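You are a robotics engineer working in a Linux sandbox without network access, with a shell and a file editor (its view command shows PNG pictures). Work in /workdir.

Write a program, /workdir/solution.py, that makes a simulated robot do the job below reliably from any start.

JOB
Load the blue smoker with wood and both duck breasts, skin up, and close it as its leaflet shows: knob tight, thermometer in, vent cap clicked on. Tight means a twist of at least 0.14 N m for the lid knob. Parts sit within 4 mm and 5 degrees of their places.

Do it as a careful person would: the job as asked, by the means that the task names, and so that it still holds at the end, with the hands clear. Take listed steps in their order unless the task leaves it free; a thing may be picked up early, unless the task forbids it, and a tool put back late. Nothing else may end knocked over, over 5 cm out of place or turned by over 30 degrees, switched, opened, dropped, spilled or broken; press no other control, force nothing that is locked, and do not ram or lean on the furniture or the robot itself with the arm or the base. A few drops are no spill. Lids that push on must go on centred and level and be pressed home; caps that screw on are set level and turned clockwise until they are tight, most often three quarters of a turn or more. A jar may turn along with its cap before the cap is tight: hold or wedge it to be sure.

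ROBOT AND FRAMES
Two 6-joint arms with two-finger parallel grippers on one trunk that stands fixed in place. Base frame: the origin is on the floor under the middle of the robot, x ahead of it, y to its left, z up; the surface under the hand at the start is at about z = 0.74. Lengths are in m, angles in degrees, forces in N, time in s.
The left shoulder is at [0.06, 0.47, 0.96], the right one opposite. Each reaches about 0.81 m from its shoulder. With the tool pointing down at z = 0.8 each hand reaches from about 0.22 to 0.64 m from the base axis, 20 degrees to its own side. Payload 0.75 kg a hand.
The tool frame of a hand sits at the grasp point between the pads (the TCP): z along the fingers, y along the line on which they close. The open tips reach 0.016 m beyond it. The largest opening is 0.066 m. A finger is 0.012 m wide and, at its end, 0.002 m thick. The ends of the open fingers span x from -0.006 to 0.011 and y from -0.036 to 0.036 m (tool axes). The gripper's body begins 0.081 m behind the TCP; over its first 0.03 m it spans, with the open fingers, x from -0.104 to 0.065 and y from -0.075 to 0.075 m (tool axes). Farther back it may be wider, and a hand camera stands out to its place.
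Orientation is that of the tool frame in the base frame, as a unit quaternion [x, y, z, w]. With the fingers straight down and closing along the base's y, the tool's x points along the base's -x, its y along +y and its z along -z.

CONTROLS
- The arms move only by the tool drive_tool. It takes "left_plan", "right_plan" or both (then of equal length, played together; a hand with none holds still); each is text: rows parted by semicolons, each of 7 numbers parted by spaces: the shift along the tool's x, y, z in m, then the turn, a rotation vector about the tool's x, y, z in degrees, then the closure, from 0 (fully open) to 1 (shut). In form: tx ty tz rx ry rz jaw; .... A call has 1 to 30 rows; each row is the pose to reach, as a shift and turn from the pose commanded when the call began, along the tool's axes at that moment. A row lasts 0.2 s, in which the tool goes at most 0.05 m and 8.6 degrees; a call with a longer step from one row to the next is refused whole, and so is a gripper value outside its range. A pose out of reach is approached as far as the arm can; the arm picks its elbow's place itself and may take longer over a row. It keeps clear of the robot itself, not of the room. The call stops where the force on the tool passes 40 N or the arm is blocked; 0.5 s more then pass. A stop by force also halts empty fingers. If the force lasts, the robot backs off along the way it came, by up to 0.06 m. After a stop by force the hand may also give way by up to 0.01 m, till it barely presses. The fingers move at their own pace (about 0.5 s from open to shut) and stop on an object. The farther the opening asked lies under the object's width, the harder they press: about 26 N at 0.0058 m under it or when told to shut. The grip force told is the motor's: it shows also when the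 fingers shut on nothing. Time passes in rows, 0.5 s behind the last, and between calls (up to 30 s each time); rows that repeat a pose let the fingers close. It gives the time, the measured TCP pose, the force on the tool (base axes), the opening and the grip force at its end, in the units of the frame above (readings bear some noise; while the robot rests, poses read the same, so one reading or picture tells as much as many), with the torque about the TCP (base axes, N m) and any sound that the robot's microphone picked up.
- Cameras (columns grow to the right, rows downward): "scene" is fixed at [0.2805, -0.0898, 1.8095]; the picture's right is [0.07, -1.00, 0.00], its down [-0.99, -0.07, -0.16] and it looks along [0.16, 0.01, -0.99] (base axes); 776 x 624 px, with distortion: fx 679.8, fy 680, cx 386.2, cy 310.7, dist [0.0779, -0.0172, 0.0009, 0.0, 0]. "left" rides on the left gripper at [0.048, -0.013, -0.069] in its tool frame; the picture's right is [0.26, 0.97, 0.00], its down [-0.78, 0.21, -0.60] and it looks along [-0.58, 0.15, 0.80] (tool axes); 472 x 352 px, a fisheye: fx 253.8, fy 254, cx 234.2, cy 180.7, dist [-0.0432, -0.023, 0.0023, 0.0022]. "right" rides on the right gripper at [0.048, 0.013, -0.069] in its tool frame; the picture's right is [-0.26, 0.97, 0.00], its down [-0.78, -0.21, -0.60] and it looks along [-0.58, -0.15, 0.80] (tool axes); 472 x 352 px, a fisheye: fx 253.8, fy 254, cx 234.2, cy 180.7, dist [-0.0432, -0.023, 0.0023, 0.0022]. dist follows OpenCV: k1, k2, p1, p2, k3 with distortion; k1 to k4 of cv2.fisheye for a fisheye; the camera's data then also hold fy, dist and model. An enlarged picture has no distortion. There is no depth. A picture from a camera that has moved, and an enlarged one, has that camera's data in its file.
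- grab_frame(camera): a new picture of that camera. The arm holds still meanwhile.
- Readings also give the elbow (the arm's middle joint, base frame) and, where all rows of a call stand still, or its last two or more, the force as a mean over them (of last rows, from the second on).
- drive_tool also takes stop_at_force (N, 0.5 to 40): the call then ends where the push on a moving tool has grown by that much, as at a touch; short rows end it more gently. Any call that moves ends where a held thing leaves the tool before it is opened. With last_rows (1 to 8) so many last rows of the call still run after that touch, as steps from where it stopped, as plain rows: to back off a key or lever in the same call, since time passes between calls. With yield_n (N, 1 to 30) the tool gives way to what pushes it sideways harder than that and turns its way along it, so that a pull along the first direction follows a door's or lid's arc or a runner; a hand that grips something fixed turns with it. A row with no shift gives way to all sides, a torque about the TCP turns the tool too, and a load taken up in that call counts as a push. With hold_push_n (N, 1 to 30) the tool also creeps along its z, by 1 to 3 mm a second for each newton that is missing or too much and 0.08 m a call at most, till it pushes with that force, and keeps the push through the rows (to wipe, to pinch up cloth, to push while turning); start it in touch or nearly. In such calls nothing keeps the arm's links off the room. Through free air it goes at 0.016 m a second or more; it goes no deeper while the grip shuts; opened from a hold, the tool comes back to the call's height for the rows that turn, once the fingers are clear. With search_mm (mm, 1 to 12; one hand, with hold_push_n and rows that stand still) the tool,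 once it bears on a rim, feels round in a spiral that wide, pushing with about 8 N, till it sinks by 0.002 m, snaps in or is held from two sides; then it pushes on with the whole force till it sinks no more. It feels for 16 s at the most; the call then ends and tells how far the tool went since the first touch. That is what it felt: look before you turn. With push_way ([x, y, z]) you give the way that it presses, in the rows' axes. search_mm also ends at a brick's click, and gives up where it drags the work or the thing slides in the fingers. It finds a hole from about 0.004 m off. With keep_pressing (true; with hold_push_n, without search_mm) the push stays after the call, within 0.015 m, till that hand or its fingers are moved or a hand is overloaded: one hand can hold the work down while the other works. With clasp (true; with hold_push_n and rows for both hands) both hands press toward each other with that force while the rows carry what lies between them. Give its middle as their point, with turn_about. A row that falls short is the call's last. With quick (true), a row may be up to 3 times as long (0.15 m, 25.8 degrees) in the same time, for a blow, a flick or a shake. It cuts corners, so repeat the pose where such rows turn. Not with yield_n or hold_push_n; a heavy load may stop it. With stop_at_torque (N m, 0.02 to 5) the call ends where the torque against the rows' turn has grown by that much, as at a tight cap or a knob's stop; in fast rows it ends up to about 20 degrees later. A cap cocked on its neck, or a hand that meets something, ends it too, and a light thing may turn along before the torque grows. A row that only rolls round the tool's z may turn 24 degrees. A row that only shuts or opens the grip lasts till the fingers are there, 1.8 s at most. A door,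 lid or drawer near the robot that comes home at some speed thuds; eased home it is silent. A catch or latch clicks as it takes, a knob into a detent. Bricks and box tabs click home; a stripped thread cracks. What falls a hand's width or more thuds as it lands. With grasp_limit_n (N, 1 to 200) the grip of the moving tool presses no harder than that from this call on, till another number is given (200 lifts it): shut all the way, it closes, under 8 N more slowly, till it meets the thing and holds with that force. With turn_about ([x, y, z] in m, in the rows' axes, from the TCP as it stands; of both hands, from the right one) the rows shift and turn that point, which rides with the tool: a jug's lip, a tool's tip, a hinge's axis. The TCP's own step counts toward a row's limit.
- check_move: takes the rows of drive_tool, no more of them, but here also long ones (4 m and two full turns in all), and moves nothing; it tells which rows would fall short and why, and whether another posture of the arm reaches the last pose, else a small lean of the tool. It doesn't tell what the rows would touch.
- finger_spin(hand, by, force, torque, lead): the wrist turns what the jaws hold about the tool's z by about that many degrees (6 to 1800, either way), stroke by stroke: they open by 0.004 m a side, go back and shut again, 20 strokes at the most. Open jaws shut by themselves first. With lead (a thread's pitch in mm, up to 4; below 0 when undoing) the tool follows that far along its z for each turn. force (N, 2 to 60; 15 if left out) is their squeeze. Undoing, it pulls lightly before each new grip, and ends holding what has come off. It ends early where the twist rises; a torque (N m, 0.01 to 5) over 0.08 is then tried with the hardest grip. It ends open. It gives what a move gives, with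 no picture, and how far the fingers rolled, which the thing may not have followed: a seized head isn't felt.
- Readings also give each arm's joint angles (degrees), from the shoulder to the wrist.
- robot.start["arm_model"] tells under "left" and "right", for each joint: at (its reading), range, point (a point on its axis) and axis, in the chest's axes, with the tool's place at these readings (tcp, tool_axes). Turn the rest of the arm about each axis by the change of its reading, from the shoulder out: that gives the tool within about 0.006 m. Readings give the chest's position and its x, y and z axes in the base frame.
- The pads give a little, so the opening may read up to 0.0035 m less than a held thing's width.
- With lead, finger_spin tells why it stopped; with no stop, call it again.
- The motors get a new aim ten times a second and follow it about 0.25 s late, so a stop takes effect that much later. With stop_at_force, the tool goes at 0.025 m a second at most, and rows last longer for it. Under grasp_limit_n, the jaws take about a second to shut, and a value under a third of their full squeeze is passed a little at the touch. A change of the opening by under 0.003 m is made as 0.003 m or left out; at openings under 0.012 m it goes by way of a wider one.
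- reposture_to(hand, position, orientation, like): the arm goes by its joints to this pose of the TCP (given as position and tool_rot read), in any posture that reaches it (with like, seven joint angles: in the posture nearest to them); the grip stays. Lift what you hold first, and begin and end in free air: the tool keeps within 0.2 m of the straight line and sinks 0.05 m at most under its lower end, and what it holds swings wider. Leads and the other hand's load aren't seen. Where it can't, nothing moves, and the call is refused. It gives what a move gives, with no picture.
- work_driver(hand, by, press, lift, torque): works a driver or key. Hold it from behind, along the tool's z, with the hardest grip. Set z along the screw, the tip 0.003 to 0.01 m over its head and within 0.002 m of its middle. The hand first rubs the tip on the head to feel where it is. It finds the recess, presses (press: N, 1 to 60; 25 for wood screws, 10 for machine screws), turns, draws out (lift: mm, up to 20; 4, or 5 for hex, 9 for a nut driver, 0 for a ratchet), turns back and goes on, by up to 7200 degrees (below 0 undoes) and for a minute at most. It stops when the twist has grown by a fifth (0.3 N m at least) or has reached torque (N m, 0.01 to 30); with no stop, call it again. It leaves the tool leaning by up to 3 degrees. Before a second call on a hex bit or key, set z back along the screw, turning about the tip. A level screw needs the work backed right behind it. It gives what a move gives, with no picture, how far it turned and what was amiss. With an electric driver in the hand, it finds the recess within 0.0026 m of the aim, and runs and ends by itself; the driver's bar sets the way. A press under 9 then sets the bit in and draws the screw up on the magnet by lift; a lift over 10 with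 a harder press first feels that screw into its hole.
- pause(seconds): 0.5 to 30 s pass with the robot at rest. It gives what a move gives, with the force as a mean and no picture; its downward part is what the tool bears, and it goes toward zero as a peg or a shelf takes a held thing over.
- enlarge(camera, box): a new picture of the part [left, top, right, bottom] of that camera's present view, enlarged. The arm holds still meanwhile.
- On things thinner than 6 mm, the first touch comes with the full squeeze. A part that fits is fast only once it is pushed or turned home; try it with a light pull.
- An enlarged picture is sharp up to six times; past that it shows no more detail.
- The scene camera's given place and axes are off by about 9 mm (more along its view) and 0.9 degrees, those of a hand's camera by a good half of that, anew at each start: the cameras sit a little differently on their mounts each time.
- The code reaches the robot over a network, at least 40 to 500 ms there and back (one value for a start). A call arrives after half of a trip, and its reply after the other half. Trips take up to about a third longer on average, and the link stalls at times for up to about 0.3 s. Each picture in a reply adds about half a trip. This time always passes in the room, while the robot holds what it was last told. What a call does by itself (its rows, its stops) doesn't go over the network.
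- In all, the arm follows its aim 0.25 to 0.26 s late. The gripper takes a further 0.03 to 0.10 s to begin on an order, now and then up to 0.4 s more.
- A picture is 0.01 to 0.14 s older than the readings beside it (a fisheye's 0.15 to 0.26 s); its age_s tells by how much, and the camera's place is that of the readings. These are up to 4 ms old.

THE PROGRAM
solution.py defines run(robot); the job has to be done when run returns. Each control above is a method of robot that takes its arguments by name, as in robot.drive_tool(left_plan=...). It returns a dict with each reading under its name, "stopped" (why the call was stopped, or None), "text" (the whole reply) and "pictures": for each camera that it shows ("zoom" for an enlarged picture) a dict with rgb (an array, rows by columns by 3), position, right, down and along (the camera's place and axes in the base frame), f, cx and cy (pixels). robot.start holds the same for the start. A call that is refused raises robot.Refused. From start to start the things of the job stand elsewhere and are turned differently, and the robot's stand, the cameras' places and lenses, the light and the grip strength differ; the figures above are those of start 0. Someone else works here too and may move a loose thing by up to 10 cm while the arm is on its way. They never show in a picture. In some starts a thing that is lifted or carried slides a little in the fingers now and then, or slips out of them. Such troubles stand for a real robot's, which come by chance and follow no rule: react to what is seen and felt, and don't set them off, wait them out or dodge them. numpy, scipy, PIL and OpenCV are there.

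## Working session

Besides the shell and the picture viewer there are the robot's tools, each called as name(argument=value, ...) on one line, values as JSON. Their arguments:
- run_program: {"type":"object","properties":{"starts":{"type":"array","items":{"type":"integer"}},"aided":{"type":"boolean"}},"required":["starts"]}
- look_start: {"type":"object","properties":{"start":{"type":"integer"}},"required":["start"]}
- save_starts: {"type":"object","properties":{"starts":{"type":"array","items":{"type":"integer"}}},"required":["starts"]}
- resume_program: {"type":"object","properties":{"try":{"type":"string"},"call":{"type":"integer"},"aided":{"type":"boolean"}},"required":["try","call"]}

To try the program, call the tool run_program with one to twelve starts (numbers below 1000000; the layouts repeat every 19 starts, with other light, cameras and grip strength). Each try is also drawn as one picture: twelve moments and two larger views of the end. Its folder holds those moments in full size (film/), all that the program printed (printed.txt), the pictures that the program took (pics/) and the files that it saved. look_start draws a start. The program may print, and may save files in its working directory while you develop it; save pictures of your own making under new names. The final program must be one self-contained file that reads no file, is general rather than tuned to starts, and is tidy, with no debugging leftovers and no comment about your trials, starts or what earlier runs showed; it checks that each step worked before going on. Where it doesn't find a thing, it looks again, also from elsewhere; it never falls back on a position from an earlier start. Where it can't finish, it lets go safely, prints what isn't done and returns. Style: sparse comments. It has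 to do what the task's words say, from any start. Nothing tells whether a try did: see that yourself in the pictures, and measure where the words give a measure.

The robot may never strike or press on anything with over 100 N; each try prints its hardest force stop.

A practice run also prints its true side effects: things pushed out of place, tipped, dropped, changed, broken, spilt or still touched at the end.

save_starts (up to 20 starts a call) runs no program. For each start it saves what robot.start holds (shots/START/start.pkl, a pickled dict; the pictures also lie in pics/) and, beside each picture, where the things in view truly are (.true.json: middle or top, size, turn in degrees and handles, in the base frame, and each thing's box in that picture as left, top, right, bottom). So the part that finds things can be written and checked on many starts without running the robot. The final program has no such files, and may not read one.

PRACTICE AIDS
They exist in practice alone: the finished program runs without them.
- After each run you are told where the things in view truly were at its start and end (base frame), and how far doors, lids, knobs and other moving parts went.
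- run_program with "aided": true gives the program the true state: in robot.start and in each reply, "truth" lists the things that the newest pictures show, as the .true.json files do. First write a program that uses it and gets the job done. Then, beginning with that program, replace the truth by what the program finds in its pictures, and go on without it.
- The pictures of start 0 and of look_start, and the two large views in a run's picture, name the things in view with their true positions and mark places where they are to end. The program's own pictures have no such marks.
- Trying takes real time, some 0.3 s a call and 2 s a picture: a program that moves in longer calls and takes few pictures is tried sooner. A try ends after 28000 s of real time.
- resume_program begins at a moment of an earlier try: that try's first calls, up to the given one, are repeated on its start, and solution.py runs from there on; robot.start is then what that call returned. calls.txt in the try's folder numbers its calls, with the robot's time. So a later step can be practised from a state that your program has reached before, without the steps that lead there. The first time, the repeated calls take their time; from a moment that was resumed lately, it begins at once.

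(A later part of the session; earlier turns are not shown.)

```bash
cd /workdir; cat src/a_geometry.py src/b_camera.py src/c_models.py
```

```text
"""Loads and closes the duck smoker. Lengths are in mm, angles in degrees."""
import itertools
import re
from contextlib import suppress
from functools import lru_cache

import cv2
import numpy as np
from numpy.linalg import inv, norm
from scipy.ndimage import gaussian_filter1d, median_filter
from scipy.spatial import ConvexHull
from scipy.spatial.transform import Rotation

EX, EY, EZ = np.eye(3)
TABLE = 740.0
DOWN = np.diag([-1.0, 1.0, -1.0])


class Trouble(Exception):
    """A step did not work out."""


# ---------------------------------------------------------------- geometry

def turn(vector):
    return cv2.Rodrigues(np.radians(np.asarray(vector, float)))[0]


def turn_of(R):
    return np.degrees(Rotation.from_matrix(R[:3, :3]).as_rotvec())


def rx(angle):
    c, s = np.cos(np.radians(angle)), np.sin(np.radians(angle))
    return np.array([[1, 0, 0], [0, c, -s], [0, s, c]])


def ry(angle):
    c, s = np.cos(np.radians(angle)), np.sin(np.radians(angle))
    return np.array([[c, 0, s], [0, 1, 0], [-s, 0, c]])


def rz(angle):
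    c, s = np.cos(np.radians(angle)), np.sin(np.radians(angle))
    return np.array([[c, -s, 0], [s, c, 0], [0, 0, 1]])


def wrap(angle, period=360):
    return (angle + period / 2) % period - period / 2


def unit(v):
    return v / (norm(v, axis=-1, keepdims=True) + 1e-12)


def pose(position=(0, 0, 0), R=np.eye(3)):
    T = np.eye(4)
    T[:3, :3], T[:3, 3] = R, position
    return T


def flat(x, y, yaw, z=TABLE):
    return pose([x, y, z], rz(yaw))


def yaw_of(T):
    return np.degrees(np.arctan2(T[1, 0] - T[0, 1], T[0, 0] + T[1, 1]))


def tilt_of(T):
    return np.degrees(np.arccos(np.clip(T[2, 2], -1, 1)))


def is_tipped(T):
    return bool(tilt_of(T) > 45)


def apply(T, points):
    return np.asarray(points, float) @ T[:3, :3].T + T[:3, 3]


def nudge(T, step):
    return pose(T[:3, 3] + step[:3], turn(step[3:]) @ T[:3, :3])


def between(A, B):
    return np.r_[B[:3, 3] - A[:3, 3], turn_of(B[:3, :3] @ A[:3, :3].T)]


def raised(T, height):
    return pose(T[:3, 3] + height * EZ, T[:3, :3])


def at_height(T, z):
    return raised(T, z - T[2, 3])


def creases_of(hull):
    """The ends of a hull's edges, the faces on their two sides and the cosine between these."""
    face, slot = np.nonzero(hull.neighbors > np.arange(len(hull.neighbors))[:, None])
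    faces = face, hull.neighbors[face, slot]
    ends = [hull.points[hull.simplices[face, (slot + k) % 3]] for k in (1, 2)]
    return ends, faces, (hull.equations[faces[0], :3] * hull.equations[faces[1], :3]).sum(1)


class Solid:
    """The convex hull of some corners."""

    def __init__(self, corners):
        self.corners = np.array(corners, float)
        self.hull = ConvexHull(self.corners)
        self.planes = np.unique(self.hull.equations.round(4), axis=0)

    def wire(self):
        ends, _, cosine = creases_of(self.hull)
        return np.vstack([np.linspace(a, b, int(norm(b - a) / 6) + 2) for a, b, c in zip(*ends, cosine) if c < 0.999])

    def gap(self, points):
        return (points @ self.planes[:, :3].T + self.planes[:, 3]).max(-1)

    def crossing(self, eye, points, grow):
        """Where the rays to the points enter (1 is the point itself); inf if they miss."""
        height = self.planes[:, :3] @ eye + self.planes[:, 3] - grow
        rate = (points - eye) @ self.planes[:, :3].T + 1e-9
        t = -height / rate
        enter, leave = np.where(rate < 0, t, 0).max(1), np.where(rate > 0, t, np.inf).min(1)
        return np.where(enter < leave, enter, np.inf)


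class Body:
    """A rigid shape made of solids."""

    def __init__(self, solids):
        self.solids = solids
        self.wire = np.unique(np.vstack([solid.wire() for solid in solids]).round(1), axis=0)
        self.low, self.high = self.wire.min(0), self.wire.max(0)
        self.middle, self.radius = (self.low + self.high) / 2, norm(self.high - self.low) / 2

    def lowest(self, T):
        return (self.wire @ T[2, :3]).min() + T[2, 3]

    def lying(self, R, x, y, z):
        """The pose turned by R with the middle over a point and the lowest corner at height z."""
        return pose(np.r_[[x, y] - (R @ self.middle)[:2], z - self.lowest(pose(R=R))], R)

    def gap_to(self, points, far):
        points = points[((points > self.low - far) & (points < self.high + far)).all(1)]
        return min([far] + [solid.gap(points).min() for solid in self.solids if len(points)])

    def gap(self, T, other, U, far=30):
        """About the distance between this body at T and another at U, up to far."""
        into = inv(U) @ T
        if norm(apply(into, self.middle) - other.middle) > self.radius + other.radius + far:
            return far
        return min(other.gap_to(apply(into, self.wire), far), self.gap_to(apply(inv(into), other.wire), far))


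def heights(points, layout):
    """The height of the topmost surface over some points of the table; layout lists (body, pose)."""
    eye, points = np.r_[points[0, :2], 1e5], np.c_[points[:, :2], np.full(len(points), TABLE)]
    hits = [solid.crossing(apply(inv(T), eye), apply(inv(T), points), 0) for body, T in layout for solid in body.solids]
    return eye[2] + np.minimum(1, np.min(hits, 0)) * (TABLE - eye[2])


def box(xs, ys, zs):
    return Solid(list(itertools.product(xs, ys, zs)))


def slab(a, b, z0, z1):
    return box((-a, a), (-b, b), (z0, z1))


def drum(r, z0, z1, y=0):
    return Solid([rz(a) @ [r, 0, z] + y * EY for a in range(0, 360, 30) for z in (z0, z1)])


# ---------------------------------------------------------------- pictures

def sample(image, pixels, mode=cv2.INTER_LINEAR):
    pixels = pixels.astype("f4")
    return cv2.remap(image, pixels[..., 0], pixels[..., 1], mode, borderMode=cv2.BORDER_CONSTANT)


class Shot:
    """A picture as brightness, blueness and greenness, with its lens and place."""

    def __init__(self, data):
        self.lens = data
        u, _, v = np.linalg.svd(np.c_[data["right"], data["down"], data["along"]])
        self.T = pose(np.array(data["position"]) * 1000, u @ v)
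        self.size = np.array(data["rgb"].shape[1::-1])
        r, g, b = np.moveaxis(cv2.GaussianBlur(data["rgb"].astype("f4"), (0, 0), 0.7), 2, 0)
        total = r + g + b + 30
        self.tones = np.dstack([np.log(total) / 2, 1.5 * (b - r) / total, (2 * g - r - b) / total])
        self.free = np.pad(np.ones(self.size[::-1] - 6, "u1"), 3)
        self.fisheye = data.get("model") == "fisheye"
        if self.fisheye:
            y, x = np.mgrid[:self.size[1], :self.size[0]]
            radius = np.hypot(x - data["cx"], y - data["cy"]).astype(int)
            lit = np.bincount(radius.ravel(), total.ravel() > 100) / np.maximum(1, np.bincount(radius.ravel()))
            self.free[radius > np.nonzero(lit > 0.15)[0].max(initial=200) - 8] = 0

    def project(self, points):
        lens = self.lens
        x, y, z = np.moveaxis((np.asarray(points, float) - self.T[:3, 3]) @ self.T[:3, :3], -1, 0)
        if self.fisheye:
            r = np.hypot(x, y) + 1e-9
            t, k = np.arctan2(r, z), lens["dist"]
            q = np.minimum(t * t, 2)
            gain = t * (1 + q * (k[0] + q * (k[1] + q * (k[2] + q * k[3])))) / r
            a, b = x * gain, y * gain
        else:
            a, b = x / np.maximum(z, 1), y / np.maximum(z, 1)
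            if "dist" in lens:
                q, k = np.minimum(a * a + b * b, 2), lens["dist"]
                gain = 1 + q * (k[0] + q * (k[1] + q * k[4]))
                a, b = (a * gain + 2 * k[2] * a * b + k[3] * (q + 2 * a * a),
                        b * gain + k[2] * (q + 2 * b * b) + 2 * k[3] * a * b)
        return np.stack([lens["f"] * a + lens["cx"], lens.get("fy", lens["f"]) * b + lens["cy"]], -1)

    def hide(self, T, solid, margin):
        """Masks the pixels that a solid covers, with a margin in mm."""
        corners = apply(T, solid.corners)
        cloud = (corners[:, None] + corners[None]).reshape(-1, 3) / 2
        depth = (cloud - self.T[:3, 3]) @ self.T[:3, 2]
        if (depth > 5).sum() < 3:
            return
        hull = cv2.convexHull(np.clip(self.project(cloud[depth > 5]), -5000, 5000).astype("i4"))
        reach = margin * self.lens["f"] / max(60, norm(corners.mean(0) - self.T[:3, 3]))
        cv2.fillConvexPoly(self.free, hull, 0)
        cv2.polylines(self.free, [hull], True, 0, int(2 * reach) + 1)


def fit_edges(shot, edges_at, T0, spread, rounds=3):
    """Fits a model's edges to a picture, starting from T0 with the covariance spread.

    Returns the step from T0, its information matrix, and the share and number of edge points matched.
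    """
    rng = np.random.default_rng(0)
    root = np.linalg.cholesky(spread + 1e-8 * np.eye(6))
    z, doubt = np.zeros(6), np.eye(6) * 1.5
    for stage in range(rounds + 2):
        T = nudge(T0, root @ z)
        edges = edges_at(T)
        points = apply(T, edges[:, :3])
        u = shot.project(points)
        seen = sample(shot.free, np.r_[u, [[0, 0]]][None], cv2.INTER_NEAREST)[0, :-1] > 0
        if seen.sum() < 8:
            return np.zeros(6), np.zeros((6, 6)), 0.0, 0
        edges, points, u = edges[seen], points[seen], u[seen]
        tangent = unit(shot.project(points + 0.1 * edges[:, 3:6] @ T[:3, :3].T) - u)
        normal = np.c_[-tangent[:, 1], tangent[:, 0]]
        normal *= np.sign(((shot.project(points + 0.1 * edges[:, 6:9] @ T[:3, :3].T) - u) * normal).sum(1))[:, None]
        J = np.stack([((shot.project(apply(nudge(T, d / 100), edges[:, :3])) - u) * normal).sum(1) * 100
                      for d in np.eye(6)], 1)
        A, index = J @ root, np.arange(len(u))
        reach = np.clip(1.5 * np.sqrt(((A @ doubt) * A).sum(1)), 3, 10)[:, None, None] * np.linspace(-1, 1, 7)[:, None]
        weight = edges[:, 12] * sample(shot.free, u[:, None] + normal[:, None] * reach, cv2.INTER_NEAREST).all(1) + 1e-6
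        searching = stage < rounds
        pitch = max(0.5, np.sqrt(np.mean(((A @ doubt) * A).sum(1))) / 8) if searching else 0.5
        half = 28 if searching else 10
        offsets = np.arange(-half - 2, half + 3) * pitch
        lines = u[:, None] + normal[:, None] * offsets[:, None]
        profile = sample(cv2.GaussianBlur(shot.tones, (0, 0), min(pitch, 12)) if pitch > 0.8 else shot.tones, lines)
        slope, cue = profile[:, 4:] - profile[:, :-4], edges[:, None, 9:12]
        free = sample(shot.free, lines, cv2.INTER_NEAREST)
        free, size = free[:, 4:] * free[:, :-4], norm(slope, axis=2)
        response = size * np.where(cue.any(2), 0.1 + np.maximum((unit(slope) * cue).sum(2), 0) ** 2, 1) * free
        if searching:
            score = np.where(free > 0, response / (response + 0.15), 0.15) * weight[:, None]
            score = cv2.GaussianBlur(score.astype("f4"), (7, 1), 1.2, sigmaY=0.01)
            crowd = rng.standard_normal((3000, 6)) @ np.linalg.cholesky(doubt).T
            for _ in range(5):
                bins = np.clip(np.rint(crowd @ A.T / pitch).astype(int) + half, 0, 2 * half)
                merit = score[index, bins].sum(1) / weight.sum() - 0.004 * ((crowd + z) ** 2).sum(1)
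                best = crowd[np.argsort(-merit)[:60]]
                scatter = np.linalg.cholesky(np.cov(best.T) * 0.3 + doubt * 1e-5)
                crowd = np.r_[best, best[rng.integers(0, 60, 900)] + rng.standard_normal((900, 6)) @ scatter.T]
            z = z + best[0]
            doubt = inv(inv(doubt) + A.T @ A / len(A) * 6 / max(2 * pitch, 1.2) ** 2)
            continue
        k = np.clip((response * np.exp(-0.08 * offsets[2:-2] ** 2)).argmax(1), 1, 2 * half - 1)
        for _ in range(2):
            rises = [response[index, k + s] > response[index, k] for s in (1, -1)]
            k = np.clip(k + rises[0] - rises[1], 1, 2 * half - 1)
        left, peak, right = (response[index, k + s] for s in (-1, 0, 1))
        shift = (k - half + np.clip((right - left) / (4 * peak - 2 * left - 2 * right + 1e-6), -1, 1)) * pitch
        trust, step = weight * peak ** 2 / (peak ** 2 + 0.04 ** 2), np.zeros(6)
        slack = max(0.7, 0.25 * shot.lens["f"] / norm(T[:3, 3] - shot.T[:3, 3]))
        for _ in range(8):
            miss = (shift - A @ step) / slack
            w = trust / (1 + miss ** 2) ** 2 / (2 * slack) ** 2
            step = np.linalg.solve(A.T @ (A * w[:, None]) + np.eye(6), A.T @ (w * shift) - z)
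        z = z + step
    matched = trust * (abs(miss) < 1.7)
    DBG.append((shot, u + normal * (A @ step)[:, None], matched / weight))  # DEV
    return root @ z, J.T @ (J * w[:, None]), matched.sum() / weight.sum(), int((matched > weight / 2).sum())


# ---------------------------------------------------------------- shapes of the things
# A thing's frame is at the middle of its foot. An edge row holds a point, its tangent, the way
# inward, the change of tone expected on going inward (or zeros) and a weight.

WOOD, BLUE, STEEL, BLACK = (0, -0.26, 0), (-0.15, 0.44, 0.06), (0, 0, 0), (-0.45, 0, 0)
WHITE, RED, SKIN, WIRE = (0.15, -0.03, 0), (-0.1, -0.74, -0.5), (0.05, -0.25, -0.05), (0.3, 0, 0)
ANY, DARKER, LIGHTER = (0, 0, 0), (-1, 0, 0), (1, 0, 0)


def edge_rows(points, tangents, inward, cue, weight):
    parts = (tangents, inward, cue)
    return np.c_[points, np.hstack([np.broadcast_to(p, points.shape) for p in parts]), np.full(len(points), weight)]


def line(a, b, inward, cue=ANY, weight=1.0, count=20):
    return edge_rows(np.linspace(a, b, count), unit(np.subtract(b, a)), inward, cue, weight)


def ring(centre, radius, cue, weight=1.0, count=24):
    out = np.array([rz(a)[:, 0] for a in np.arange(count) * 360 / count])
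    return edge_rows(centre + radius * out, np.cross(EZ, out), -out, cue, weight)


def frame(x, y, z, cue, weight):
    return [side for s in (-1, 1) for side in (line([s * x, 6 - y, z], [s * x, y - 6, z], -s * EX, cue, weight, 26),
                                               line([6 - x, s * y, z], [x - 6, s * y, z], -s * EY, cue, weight, 16))]


class Outline:
    """The rim, and the sharp edges inside it, of a convex shape as seen from a point."""

    def __init__(self, corners, tone, count, weight=1.0, creases=0.0):
        hull = ConvexHull(corners)
        self.corners, self.tone, self.count, self.weight, self.creases = corners, tone, count, weight, creases
        self.middle, self.planes = hull.points[hull.vertices].mean(0), hull.equations
        self.ends, self.faces, cosine = creases_of(hull)
        self.sharp = cosine < 0.5

    def edges(self, eye):
        front = self.planes[:, :3] @ eye + self.planes[:, 3] > 0
        one, other = front[self.faces[0]], front[self.faces[1]]
        rim = one != other
        use = rim | (one & other & self.sharp & (self.creases > 0))
        a, b, rim = self.ends[0][use], self.ends[1][use], rim[use]
        if not len(a):
            return np.zeros((0, 13))
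        length = norm(unit(a - eye) - unit(b - eye), axis=1)
        total = np.cumsum(length)
        at = (np.arange(self.count) + 0.5) / self.count * total[-1]
        k = np.searchsorted(total, at)
        points = b[k] + (a[k] - b[k]) * ((total[k] - at) / length[k])[:, None]
        rows = edge_rows(points, unit(b[k] - a[k]), unit(self.middle - points), ANY, self.weight)
        rows[rim[k], 9:12] = np.nan
        rows[~rim[k], 12] *= self.creases
        return rows


def lathe(profile, y=0):
    return np.array([rz(a) @ [r, 0, z] + y * EY for a in range(0, 360, 9) for r, z in profile])


def stack(levels, corner=0.0):
    """Corners of rounded rectangles given as half length, half width and height."""
    return np.array([np.r_[np.sign(rz(a)[:2, 0]) * [x - corner, y - corner], z] + corner * rz(a)[:, 0]
                     for a in np.add.outer([0, 90, 180, 270], [1, 45, 89]).ravel() for x, y, z in levels])


def breast(profile, power=2.7):
    t = np.radians(np.arange(0, 360, 7.5))
    x, y = (np.sign(v) * abs(v) ** (2 / power) for v in (np.cos(t), np.sin(t)))
    return np.vstack([np.c_[x * a, y * b, np.full(len(t), z)] for a, b, z in profile])


class Kind(Body):
    def __init__(self, size, tone, solids, outlines, marks=(), least=0.55):
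        super().__init__(solids)
        self.size, self.tone, self.outlines = np.array(size, float), tone, outlines
        self.marks = np.vstack([np.zeros((0, 13)), *marks])
        self.least = least  # the share of its edges that a true match shows


def grid_wires():
    thin, thick = (lathe([(r, -1), (r, 1)])[::3] for r in (0.8, 1.35))
    wires = [Outline((thin * [1, 1, 56])[:, [2, 0, 1]] + [0, 12.03 * k, 2.6], WIRE, 8, 0.3) for k in range(-7, 8) if k]
    for half, far, order in ((54, 96.7, [2, 0, 1]), (88, 61.7, [0, 2, 1])):
        wires += [Outline((thick * [1, 1, half])[:, order] + np.array([s * far, 1.6, 0])[order], WIRE, 36)
                  for s in (-1, 1)]
    return wires


PAN_WALLS = [part for s in (-1, 1) for part in (box((s * 65, s * 68), (-103, 103), (0, 62)),
                                                box((-68, 68), (s * 100, s * 103), (0, 62)),
                                                box((s * 60, s * 65), (-81, 81), (42, 46.5)))]
RIBS = Body([box((s * 24.5, s * 26.5), (-80, 80), (3, 7)) for s in (-1, 1)])
COLLAR, GROMMET, NEEDLE = -70.1, 83.3, 206
BLOCK = np.array([[s * x * k, s * y * k, z] for x, y in ((15.95, 12.45), (-14.4, 14)) for s in (-1, 1)
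                  for k, z in ((0.98, 0.1), (1, 16.8))])
LID_PARTS = [slab(63, 98, 0, 7), slab(67, 102, 7, 39.5), drum(3, 40, 52), drum(8, 40, 52, COLLAR),
             drum(8, 40, 48, GROMMET)]


def lid_kind(*foot):
    return Kind((136, 206, 52), BLUE, LID_PARTS,
                [Outline(stack([*foot, (68, 103, 37.5), (66, 101, 40)], 5.5), BLUE, 140),
                 Outline(lathe([(8, 40), (8, 47), (7, 48)], GROMMET), BLACK, 24),
                 Outline(lathe([(8, 40), (8, 52)], COLLAR), STEEL, 20, 0.6),
                 Outline(lathe([(3, 40), (3, 52)]), STEEL, 12, 0.6)],
                [ring([0, COLLAR, 52], 5.3, DARKER, 0.6, 16)])


CLOSED = lid_kind((66.9, 101.9, -52.4), (68, 103, -48.4))  # on the pan, the two have one outline
KINDS = {
    "pan": Kind((136, 206, 62), BLUE, PAN_WALLS + [slab(66, 101, 0, 3)],
                [Outline(stack([(66.9, 101.9, 2.6), (68, 103, 6.6), (68, 103, 61.2)], 5), BLUE, 160)],
                frame(65.3, 100.3, 62, DARKER, 1) + frame(67.8, 102.8, 61.5, ANY, 0.6)),
    "lid": lid_kind((68, 103, 7.2)),
    "guard": Kind((112, 188, 37), STEEL,
                  [slab(55, 93, 0, 26.5), slab(6, 50, 26, 37), box((-56, 56), (91, 94), (26, 30.5)),
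                   box((-56, 56), (-94, -91), (26, 30.5))],
                  [Outline(stack([(56, 94, 26.8), (56, 94, 30)]), STEEL, 120),
                   Outline(stack([(6, 50, 26.5), (6, 50, 35), (4, 48, 37)]), STEEL, 40, 0.7)]),
    "grid": Kind((127, 197, 30), STEEL, [slab(62, 97, 0, 1), slab(20, 1.5, 2, 30)],
                 grid_wires() + [Outline(stack([(19.8, 1.3, 3), (19.8, 1.3, 29.3)]), WOOD, 30, 0.7, 1)], least=0.45),
    "block": Kind((32, 28, 17), WOOD, [Solid(BLOCK)], [Outline(BLOCK, WOOD, 72, creases=1)], least=0.6),
    "duck": Kind((112, 50, 26), SKIN, [Solid(breast([(55, 24, 0), (55, 24, 14), (35, 13, 25)])[::3])],
                 [Outline(breast([(52.6, 22.2, 0), (55.6, 25.2, 6), (55.6, 25.2, 11), (53.2, 22.8, 18.6),
                                  (39.6, 16.2, 24.5)]), SKIN, 80)], least=0.45),
    "knob": Kind((36, 36, 28), BLACK, [drum(17.5, 14, 27.5), drum(10, 0, 14)],
                 [Outline(lathe([(15, 14.1), (16.9, 15.1), (17.7, 17), (17.7, 25), (16.8, 27), (15, 27.8)]), BLACK, 60),
                  Outline(lathe([(10, 0), (10, 14)]), BLACK, 24, 0.7)]),
    "cap": Kind((24, 24, 17), RED, [drum(12, 0, 17)],
                [Outline(lathe([(11.9, 0), (11.9, 15.3), (11.4, 16.4), (10.3, 16.9)]), RED, 50)],
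                [ring([0, 0, -0.2], 8.3, DARKER, count=24)]),
    "thermometer": Kind((36, 36, 53), STEEL, [drum(18, 40, 52.4), drum(2, 0, 40)],
                        [Outline(lathe([(18, 40), (18, 52.4)]), STEEL, 30, 0.4),
                         Outline(lathe([(2, 0), (2, 34)]), STEEL, 24, 0.6)],
                        [ring([0, 0, 52.4], 17.8, LIGHTER, count=48), ring([0, 0, 52.8], 1.7, DARKER, count=10)]),
    "stand": Kind((80, 44, 40), WOOD, [slab(40, 22, 0, 40)],
                  [Outline(stack([(40, 22, 0), (40, 22, 40)]), WOOD, 110, creases=1)]),
    "board": Kind((280, 66, 8), WHITE, [slab(140, 33, 0, 8)],
                  [Outline(stack([(140, 33, 0.5), (140, 33, 7.5)], 2), WHITE, 140)]),
}

# The leaflet's steps: the sort of part, what bears it, and its place along and above that.
SLOTS = [("block", "pan", 56, 3.3), ("block", "pan", 0, 3.3), ("block", "pan", -56, 3.3), ("guard", "pan", 0, 3.3),
         ("grid", "pan", 0, 46.5), ("duck", "pan", 46.6, 49.5), ("duck", "pan", -46.6, 49.5), ("lid", "pan", 0, 55),
         ("knob", "lid", 0, 44), ("cap", "lid", COLLAR, 41.5), ("thermometer", "lid", GROMMET, 14)]

TIP = np.array([2.7, 0, 16])
HAND_BODY = [box((-25, 38), (-75, 75), (-108, -81)), box((-104, -30), (-23, 23), (-140, -92)),
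             box((-30, 32), (-32, 32), (-215, -100)), box((38, 68), (-27, 27), (-92, -65))]
HOUSING = Body(HAND_BODY)
PLATFORM = Kind((82, 1120, 95), BLACK, [box((100, 182), (-560, 560), (TABLE, 835))], [])


def finger_solids(width):
    """The two fingers, each as a blade and a knuckle, in the tool frame."""
    blade = [(-2.1, 0, 16), (7.5, 0, 16), (-2.1, 2.2, 16), (7.5, 2.2, 16),
             (-26, 6, -50), (21, 6, -50), (-26, 30, -50), (21, 30, -50)]
    knuckle = [(x, y, z) for x, z in ((18, -35), (30, -47), (28, -60), (20, -81), (-22, -81), (-27, -50))
               for y in (6, 26 if z > -55 else 38)]
    return [Solid((np.array(part) + width / 2 * EY) * [1, s, 1]) for part in (blade, knuckle) for s in (-1, 1)]


@lru_cache(None)
def hand_body(width):
    return Body(finger_solids(width) + HAND_BODY)


def finger_edges(width):
    rows = []
    for s in (-1, 1):
        y, out = s * (width / 2 + 0.12), s * EY
        inner, outer = np.array([-0.36, s * 0.1, -1]), np.array([0.2, s * 0.43, -1])
        rows += [line([-1, y, 16.1], [5, y, 16.1], out - EZ, DARKER, count=8),
                 line([-2.1, y, 16] + 3 * inner, [-2.1, y, 16] + 50 * inner, out, DARKER, count=24),
                 line([7.5, y + s * 2.15, 16] + 2 * outer, [7.5, y + s * 2.15, 16] + 30 * outer, -EX, DARKER)]
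    return np.vstack(rows)


def visible_edges(kind, T, eye, others, floor=0.0):
    """The edges of a thing at T that others, listed as (kind, pose), do not hide with their parts above a floor."""
    local = apply(inv(T), eye)
    parts = [outline.edges(local) for outline in kind.outlines]
    tones = np.vstack([np.tile(o.tone, (len(p), 1)) for o, p in zip(kind.outlines, parts)] + [kind.marks[:, :3]])
    rows = np.vstack(parts + [kind.marks])
    behind, nearest = np.tile(np.array(WOOD), (len(rows), 1)), np.full(len(rows), np.inf)
    clear, sight = np.ones(len(rows), bool), apply(T, rows[:, :3]) - eye
    own = 1 - 3 / norm(sight, axis=1)
    foreign = np.minimum(own, (floor - eye[2]) / np.minimum(sight[:, 2], -1e-3))
    for other, place in [(kind, T)] + others:
        into = inv(place) @ T
        start, points = apply(into, local), apply(into, rows[:, :3])
        for solid in other.solids:
            t = solid.crossing(start, points, -0.8 if place is T else 0.3)
            clear &= t > (own if place is T else foreign)
            behind[t < nearest], nearest = other.tone, np.minimum(t, nearest)
    contrast = tones - behind
    rim = np.isnan(rows[:, 9])
    rows[rim, 9:12] = (unit(contrast) * (norm(contrast, axis=1, keepdims=True) > 0.2))[rim]
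    return rows[clear]
```

```bash
cd /workdir; cat src/d_belief.py src/e_arm.py
```

```text
# ---------------------------------------------------------------- arm geometry

UPPER, BEND, FORE, HAND = 305.85, 11.227, 300.0, 199.7


def chain(side, q):
    """The tool's pose, and a point on and the direction of each joint's axis."""
    waist = rz(q[0])
    forearm = waist @ ry(q[1] + q[2])
    rolled = forearm @ rz(q[3])
    tool = rolled @ ry(q[4]) @ rz(q[5])
    shoulder = np.array([60, 470 * side, 960.0])
    elbow = shoulder + UPPER * (waist @ ry(q[1] + BEND))[:, 2]
    wrist = elbow + FORE * forearm[:, 2]
    return (pose(wrist + HAND * tool[:, 2], tool), np.array([shoulder, shoulder, elbow, wrist, wrist, wrist]),
            np.array([EZ, waist[:, 1], waist[:, 1], forearm[:, 2], rolled[:, 1], tool[:, 2]]))


def fk(side, q):
    return chain(side, q)[0]


def jacobian(side, q):
    T, points, axes = chain(side, q)
    return np.r_[np.radians(np.cross(axes, T[:3, 3] - points).T), axes.T]


def ik(side, T):
    w = T[:3, 3] - HAND * T[:3, 2] - [60, 470 * side, 960]
    cosine = (w @ w - UPPER ** 2 - FORE ** 2) / (2 * UPPER * FORE)
    if abs(cosine) >= 1:
        return None
    bend = np.arccos(cosine)
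    upper = np.arctan2(np.hypot(w[0], w[1]), w[2]) - np.arctan2(FORE * np.sin(bend), UPPER + FORE * cosine)
    waist, upper, bend = np.degrees([np.arctan2(w[1], w[0]), upper, bend])
    M = (rz(waist) @ ry(upper + bend)).T @ T[:3, :3]
    wrist = [np.arctan2(M[1, 2], M[0, 2]), np.arccos(np.clip(M[2, 2], -1, 1)), np.arctan2(M[2, 1], -M[2, 0])]
    return np.r_[waist, upper - BEND, bend + BEND, np.degrees(wrist)]


def joint_loads(side, q):
    """How much of the arm's weight each joint bears, about 1 at full stretch."""
    outward = fk(side, q)[:3, 2] @ rz(q[0])[:, 0]
    upper, fore = np.sin(np.radians([q[1] + BEND, q[1] + q[2]]))
    return np.array([0, 0.6 * upper + 0.4 * fore + 0.1 * outward, fore + 0.25 * outward, 0, outward, 0])


# ---------------------------------------------------------------- estimation

class Belief:
    """An extended Kalman filter over named vectors and poses."""

    def __init__(self):
        self.value, self.slots, self.cov = {}, {}, np.zeros((0, 0))

    def __getitem__(self, name):
        return self.value[name]

    def save(self):
        return dict(self.value), self.cov.copy()

    def restore(self, saved):
        self.value, self.cov = dict(saved[0]), saved[1].copy()

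    def moved(self, name, step):
        value = self.value[name]
        return nudge(value, step) if value.ndim == 2 else value + step

    def put(self, name, value, sd):
        """Sets a block afresh, independent of all others."""
        if name not in self.slots:
            self.slots[name] = np.arange(len(sd)) + len(self.cov)
            self.cov = np.pad(self.cov, (0, len(sd)))
        slot = self.slots[name]
        self.value[name] = value
        self.cov[slot], self.cov[:, slot] = 0, 0
        self.cov[slot, slot] = np.square(sd)

    def blur(self, name, sd):
        self.cov[self.slots[name], self.slots[name]] += np.square(sd)

    def fade(self, name, keep, sd):
        slot = self.slots[name]
        self.value[name] = self.value[name] * keep
        self.cov[slot] *= keep
        self.cov[:, slot] *= keep
        self.blur(name, np.sqrt(1 - keep ** 2) * np.array(sd))

    def slope(self, function, names):
        """A pose that depends on the named blocks, and its derivative."""
        T, H = function(), np.zeros((6, len(self.cov)))
        for name in set(names):
            saved = self.value[name]
            for column, step in zip(self.slots[name], np.eye(len(self.slots[name])) * 1e-3):
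                self.value[name] = self.moved(name, step)
                H[:, column] = between(T, function()) * 1e3
                self.value[name] = saved
        return T, H

    def derive(self, name, function, names, sd):
        """Replaces a pose by a function of the present state."""
        T, H = self.slope(function, names)
        slot, cross = self.slots[name], H @ self.cov
        self.cov[slot], self.cov[:, slot] = cross, cross.T
        self.cov[np.ix_(slot, slot)] = cross @ H.T + np.diag(np.square(sd))
        self.value[name] = T

    def absorb(self, H, spread, step, information):
        """Takes in a step that was fitted with spread as its prior."""
        gain = self.cov @ H.T
        change = gain @ np.linalg.solve(spread, step)
        self.cov = self.cov - gain @ np.linalg.solve(information @ spread + np.eye(len(step)), information) @ gain.T
        self.cov = (self.cov + self.cov.T) / 2
        self.value = {name: self.moved(name, change[slot]) for name, slot in self.slots.items()}

    def measure(self, H, miss, sd):
        spread = H @ self.cov @ H.T + np.diag(np.square(sd))
        self.absorb(H, spread, miss, np.eye(len(miss)) * 1e6)



# ---------------------------------------------------------------- arm control

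# Reading minus command of each joint once it has moved up, or down, its range.
LAG = np.array([[-0.14, 0.12], [0.41, 3.35], [-0.1, 0.8], [-0.15, 0.15], [-0.22, 0.34], [-0.33, 0.28]])
GIVE = np.array([0.23, 0.24, 0.24, 0.5, 0.5, 0.5])  # degrees per N m
LEARNING = np.array([0.35, 0.7, 0.5, 0.3, 0.3, 0.3])
LIMITS = np.array([[-165, -95, 24, -165, 8, -172], [165, 69, 172, 165, 123, 172]])
DRIFT = [1, 1, 1, 0.25, 0.25, 0.25]
OPEN = 66


class Stopped(Trouble):
    """A move ended early."""


class Arm:
    """One arm, with its friction and with the errors of its readings as parts of the belief."""

    def __init__(self, robot, belief, name):
        self.robot, self.belief, self.name = robot, belief, name
        self.side = side = 1 if name == "left" else -1
        self.signs = np.array([-side, 1, 1, -side, 1, -side])
        self.blocks = [(name, part) for part in ("zero", "flex", "tool", "drift")]
        belief.put(self.blocks[0], np.zeros(6), [1.2, 1.5, 1.5, 3, 2.5, 2.5])
        belief.put(self.blocks[1], np.zeros(6), [0.8] * 6)
        belief.put(self.blocks[2], np.eye(4), [2, 2, 3, 0.4, 0.4, 0.4])
        belief.put(self.blocks[3], np.zeros(6), DRIFT)
        self.mount = name, "mount"
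        axes = np.c_[[0.256 * side, 0.9667, 0], [-0.7756, 0.2054 * side, -0.5969], [-0.577, 0.1528 * side, 0.8023]]
        belief.put(self.mount, pose([47.8, -12.6 * side, -70], turn(turn_of(axes))), [4, 4, 4, 0.35, 0.35, 0.35])
        self.q, self.held, self.hold, self.jaw = None, None, None, 0.0
        self.parked = self.synced = self.calibrated = self.clicked = False
        self.way, self.extra, self.load = np.zeros(6, int), np.zeros((6, 2)), np.zeros(3)
        self.read(robot.start)
        self.aim = self.q - self.lag(self.q)

    def read(self, reply):
        name = self.name
        T = pose(np.array(reply[name + "_position"]) * 1000, Rotation.from_quat(reply[name + "_tool_rot"]).as_matrix())
        q = np.delete(reply[name + "_joint angles"], 2) * self.signs
        J = jacobian(self.side, q)
        q = q + np.linalg.solve(J.T @ J + 1.3 * np.eye(6), J.T @ between(fk(self.side, q), T))
        if self.q is not None:
            self.belief.fade(self.blocks[3], np.exp(-norm((q - self.q) * [1, 1, 1, 0.6, 0.6, 0.4]) / 40), DRIFT)
        self.q, self.reply, self.width = q, reply, reply[name + "_gripper_width"] * 1000
        self.clicked |= bool(re.search("heard:.*(snap|click)", reply.get("text", "")))

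    def twist(self):
        """The torque that resists a clockwise turn, in N m."""
        return -self.place()[:3, 2] @ self.reply[self.name + "_torque"]

    def place(self, q=None):
        """Where the tool truly is at these readings."""
        zero, flex, tool, drift = (self.belief[block] for block in self.blocks)
        q = self.q if q is None else q
        return nudge(fk(self.side, q + zero + flex * joint_loads(self.side, q)) @ tool, drift)

    def camera(self):
        return self.place() @ self.belief[self.mount]

    def joints_for(self, T):
        zero, flex, tool, drift = (self.belief[block] for block in self.blocks)
        q = ik(self.side, nudge(T, -drift) @ inv(tool))
        if q is not None:
            q = q - zero - flex * joint_loads(self.side, q - zero)
            if ((q > LIMITS[0]) & (q < LIMITS[1])).all():
                return q
        return None

    def over(self, T, z):
        """The pose T at another height, drawn toward the shoulder as far as the reach demands."""
        back = unit(np.r_[[60, 470 * self.side] - T[:2, 3], np.zeros(4)])
        for pull in range(0, 150, 10):
            U = nudge(at_height(T, z), pull * back)
            q = self.joints_for(U)
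            if q is not None and q[2] > 36:
                return U
        return at_height(T, z)

    def lag(self, q, way=None):
        way, scale = self.way if way is None else way, np.ones(6)
        scale[1:3] = np.maximum(0.2, joint_loads(self.side, q)[1:3])
        torque = np.degrees(self.load @ jacobian(self.side, q)[:3]) / 1000
        return LAG[range(6), way] * scale + self.extra[range(6), way] + GIVE * torque

    def path(self, A, B, step=25):
        """Readings along a straight, eased move, turning whichever way the wrist allows."""
        yaw = yaw_of(B[:3, :3] @ A[:3, :3].T)
        rest, shift = turn_of(rz(-yaw) @ B[:3, :3] @ A[:3, :3].T), B[:3, 3] - A[:3, 3]
        for angle in (yaw, yaw - np.copysign(360, yaw)):
            count = int(1.5 * max(norm(shift), 3.5 * abs(angle), 3.5 * norm(rest)) / step) + 2
            t = np.linspace(0, 1, count + 1)
            path = [self.joints_for(pose(A[:3, 3] + s * shift, rz(s * angle) @ turn(s * rest) @ A[:3, :3]))
                    for s in t * t * (3 - 2 * t)]
            if all(q is not None for q in path) and abs(np.diff(path, axis=0)).max() < 25:
                return path[1:]
        return None

    def play(self, aims, **options):
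        """Sends commanded joint angles as rows."""
        for first in range(0, len(aims), 30):
            origin, part = inv(fk(self.side, self.aim)), aims[first:first + 30]
            steps = [origin @ fk(self.side, q) for q in part]
            rows = "; ".join(" ".join(f"{v:.6f}" for v in (*D[:3, 3] / 1000, *turn_of(D), self.jaw)) for D in steps)
            self.read(self.robot.drive_tool(**{self.name + "_plan": rows}, **options))
            self.aim, self.parked = part[-1], False
            trace("play", self.name, len(part), "dev", self.q - self.aim, "F", np.array(self.reply[self.name + "_contact_force"]), "w", round(self.width, 1), options, brief(self.reply))  # DEV
            if self.reply["stopped"] or "out of reach" in self.reply["text"]:
                self.lose_aim()
                raise Stopped(f"the {self.name} arm stopped: {self.reply['stopped'] or 'out of reach'}")

    def lose_aim(self):
        self.aim, self.synced = self.q - [0, 1.8, 0.3, 0, 0, 0], False

    def relax(self):
        """Takes the strain off the arm, so that it stays put when it lets go."""
        self.load, self.extra = np.zeros(3), np.zeros((6, 2))
        self.play(list(np.linspace(self.aim, self.q - (self.lag(self.q, 0) + self.lag(self.q, 1)) / 2, 4)[1:]))

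    def follow(self, path, learn=True, **options):
        """Moves the readings along a path, commanding each joint ahead by its friction."""
        last, aims, asked = self.q, [self.aim], np.zeros(6, bool)
        for k, q in enumerate(path):
            way = self.way
            moves = abs((path[min(2, len(path) - 1)] if k < 2 else q) - last) > 0.04
            self.way = np.where(moves, (path[min(2, len(path) - 1)] if k < 2 else q) < last, way)
            stages = [self.q, q] if k == 0 and (way != self.way).any() else [q]
            last, asked = np.where(moves & (k > 1), q, last), asked | moves
            for stage in stages:
                aim = np.where(asked, stage - self.lag(stage), aims[-1])
                step = between(fk(self.side, aims[-1]), fk(self.side, aim))
                aims += list(np.linspace(aims[-1], aim, int(max(norm(step[:3]) / 45, norm(step[3:]) / 8)) + 2)[1:])
        before = self.q  # DEV
        self.play(aims[1:] + aims[-1:], **options)
        pickle.dump((self.side, before, np.array(path), np.array(aims), self.q, self.way.copy(), asked, learn, self.held and self.held.sort), open("moves.pkl", "ab"))  # DEV
        if learn and self.synced:
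            self.extra[range(6), self.way] += np.clip(self.q - path[-1], -1.5, 1.5) * asked * LEARNING
        elif learn:
            self.aim = self.aim + (self.q - path[-1]) * asked
        trace("  miss", between(self.place(path[-1]), self.place()), "q", self.q - path[-1], "way", self.way)  # DEV

    def go(self, T, step=25, **options):
        path = self.path(self.place(), T, step)
        if path is None:
            raise Trouble(f"the {self.name} arm cannot reach {T[:3, 3].round()}")
        self.follow(path, **options)

    def joints_to_shift(self, point, miss, spared=()):
        """The change of the joints that shifts a point of the tool, sparing the shoulder and elbow, which stick."""
        weight, cost = np.array([1, 1, 0.5, 0.8, 0.8, 0.8]), np.array([0.5, 0.5, 1.0, 0.2, 0.2, 0.2])
        J, cost[list(spared)] = jacobian(self.side, self.q), 1e3
        J[:3] += np.radians(np.cross(J[3:].T, self.place()[:3, :3] @ point).T)
        J = J * weight[:, None]
        for _ in range(3):
            change = np.linalg.solve(J.T @ J + np.diag(cost ** 2), J.T @ (miss * weight))
            cost[abs(change) < [0.04, 0.12, 0.45, 0, 0, 0]] = 1e3
        return change

    def creep(self, T, point=TIP, stir=0.0, **options):
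        """A short move of a point of the tool, which may circle on its way; returns how far it stays off."""
        miss = between(self.place() @ pose(point), T @ pose(point))
        count = 28 if stir else int(norm(miss[:3]) / 3) + 1
        t = np.linspace(0, 1, count + 1)[1:, None]
        path = self.q + t * self.joints_to_shift(point, miss)
        if stir:
            circle = [self.joints_to_shift(point, stir * axis, (1, 2)) for axis in np.eye(6)[:2]]
            path += np.minimum(1, 8 * np.minimum(t, 1 - t)) * np.c_[np.cos(20 * t), np.sin(20 * t)] @ circle
        self.follow(list(path), **options)
        return between(self.place() @ pose(point), T @ pose(point))

    def press(self, force, **options):
        """Pushes straight down for a while."""
        rows = "; ".join([f"0 0 0 0 0 0 {self.jaw}"] * 12)
        self.read(self.robot.drive_tool(**{self.name + "_plan": rows}, hold_push_n=force,
                                        push_way=list(-self.place()[2, :3]), **options))
        trace("press", self.name, force, options, "at", self.place()[:3, 3], "F", np.array(self.reply[self.name + "_contact_force"]), brief(self.reply))  # DEV
        self.lose_aim()

    def roll(self, angle, step, **options):
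        """Turns the last joint alone; tells whether it went all the way."""
        count = int(abs(angle) / step) + 1
        try:
            self.play([self.aim + np.eye(6)[5] * angle * (k + 1) / count for k in range(count)], **options)
        except Stopped:
            return False
        return True

    def settle(self, T, tolerance=0.5, point=TIP):
        miss = between(self.place() @ pose(point), T @ pose(point))
        blocked = 0
        for _ in range(3):
            if norm(miss[:2]) < tolerance and abs(miss[2]) < 1 + tolerance and norm(miss[3:]) < 1.3:
                break
            miss = self.creep(T, point)
            blocked += miss[2] < -4
            pressing = self.reply[self.name + "_contact_force"][2] > 19
            if blocked == 3 or (blocked and pressing):
                raise Stopped(f"the {self.name} hand bears on something")
            if pressing:
                break

    def jump(self, T):
        """Goes through free air by the joints, which also sets the command anew."""
        q = self.joints_for(T)
        if q is None:
            raise Trouble(f"the {self.name} arm cannot reach {T[:3, 3].round()}")
        self.way, self.extra = (q < self.q) * 1, np.zeros((6, 2))
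        aim = q - self.lag(q)
        goal = fk(self.side, aim)
        self.read(self.robot.reposture_to(hand=self.name, position=list(goal[:3, 3] / 1000),
                                          orientation=list(Rotation.from_matrix(goal[:3, :3]).as_quat()),
                                          like=list(np.insert(aim * self.signs, 2, 0))))
        self.aim, self.parked, self.synced = aim, False, True
        trace("jump", self.name, T[:3, 3], "q", q, "miss", self.q - q, brief(self.reply))  # DEV
        if self.reply["stopped"]:
            self.lose_aim()
            raise Stopped(f"the {self.name} arm stopped: {self.reply['stopped']}")

    def open(self, width=OPEN):
        self.jaw = 1 - min(width, OPEN) / OPEN
        self.play([self.aim] * 3, grasp_limit_n=200)

    def shut(self, force):
        self.jaw = 1.0
        self.play([self.aim] * 5, grasp_limit_n=force)
```

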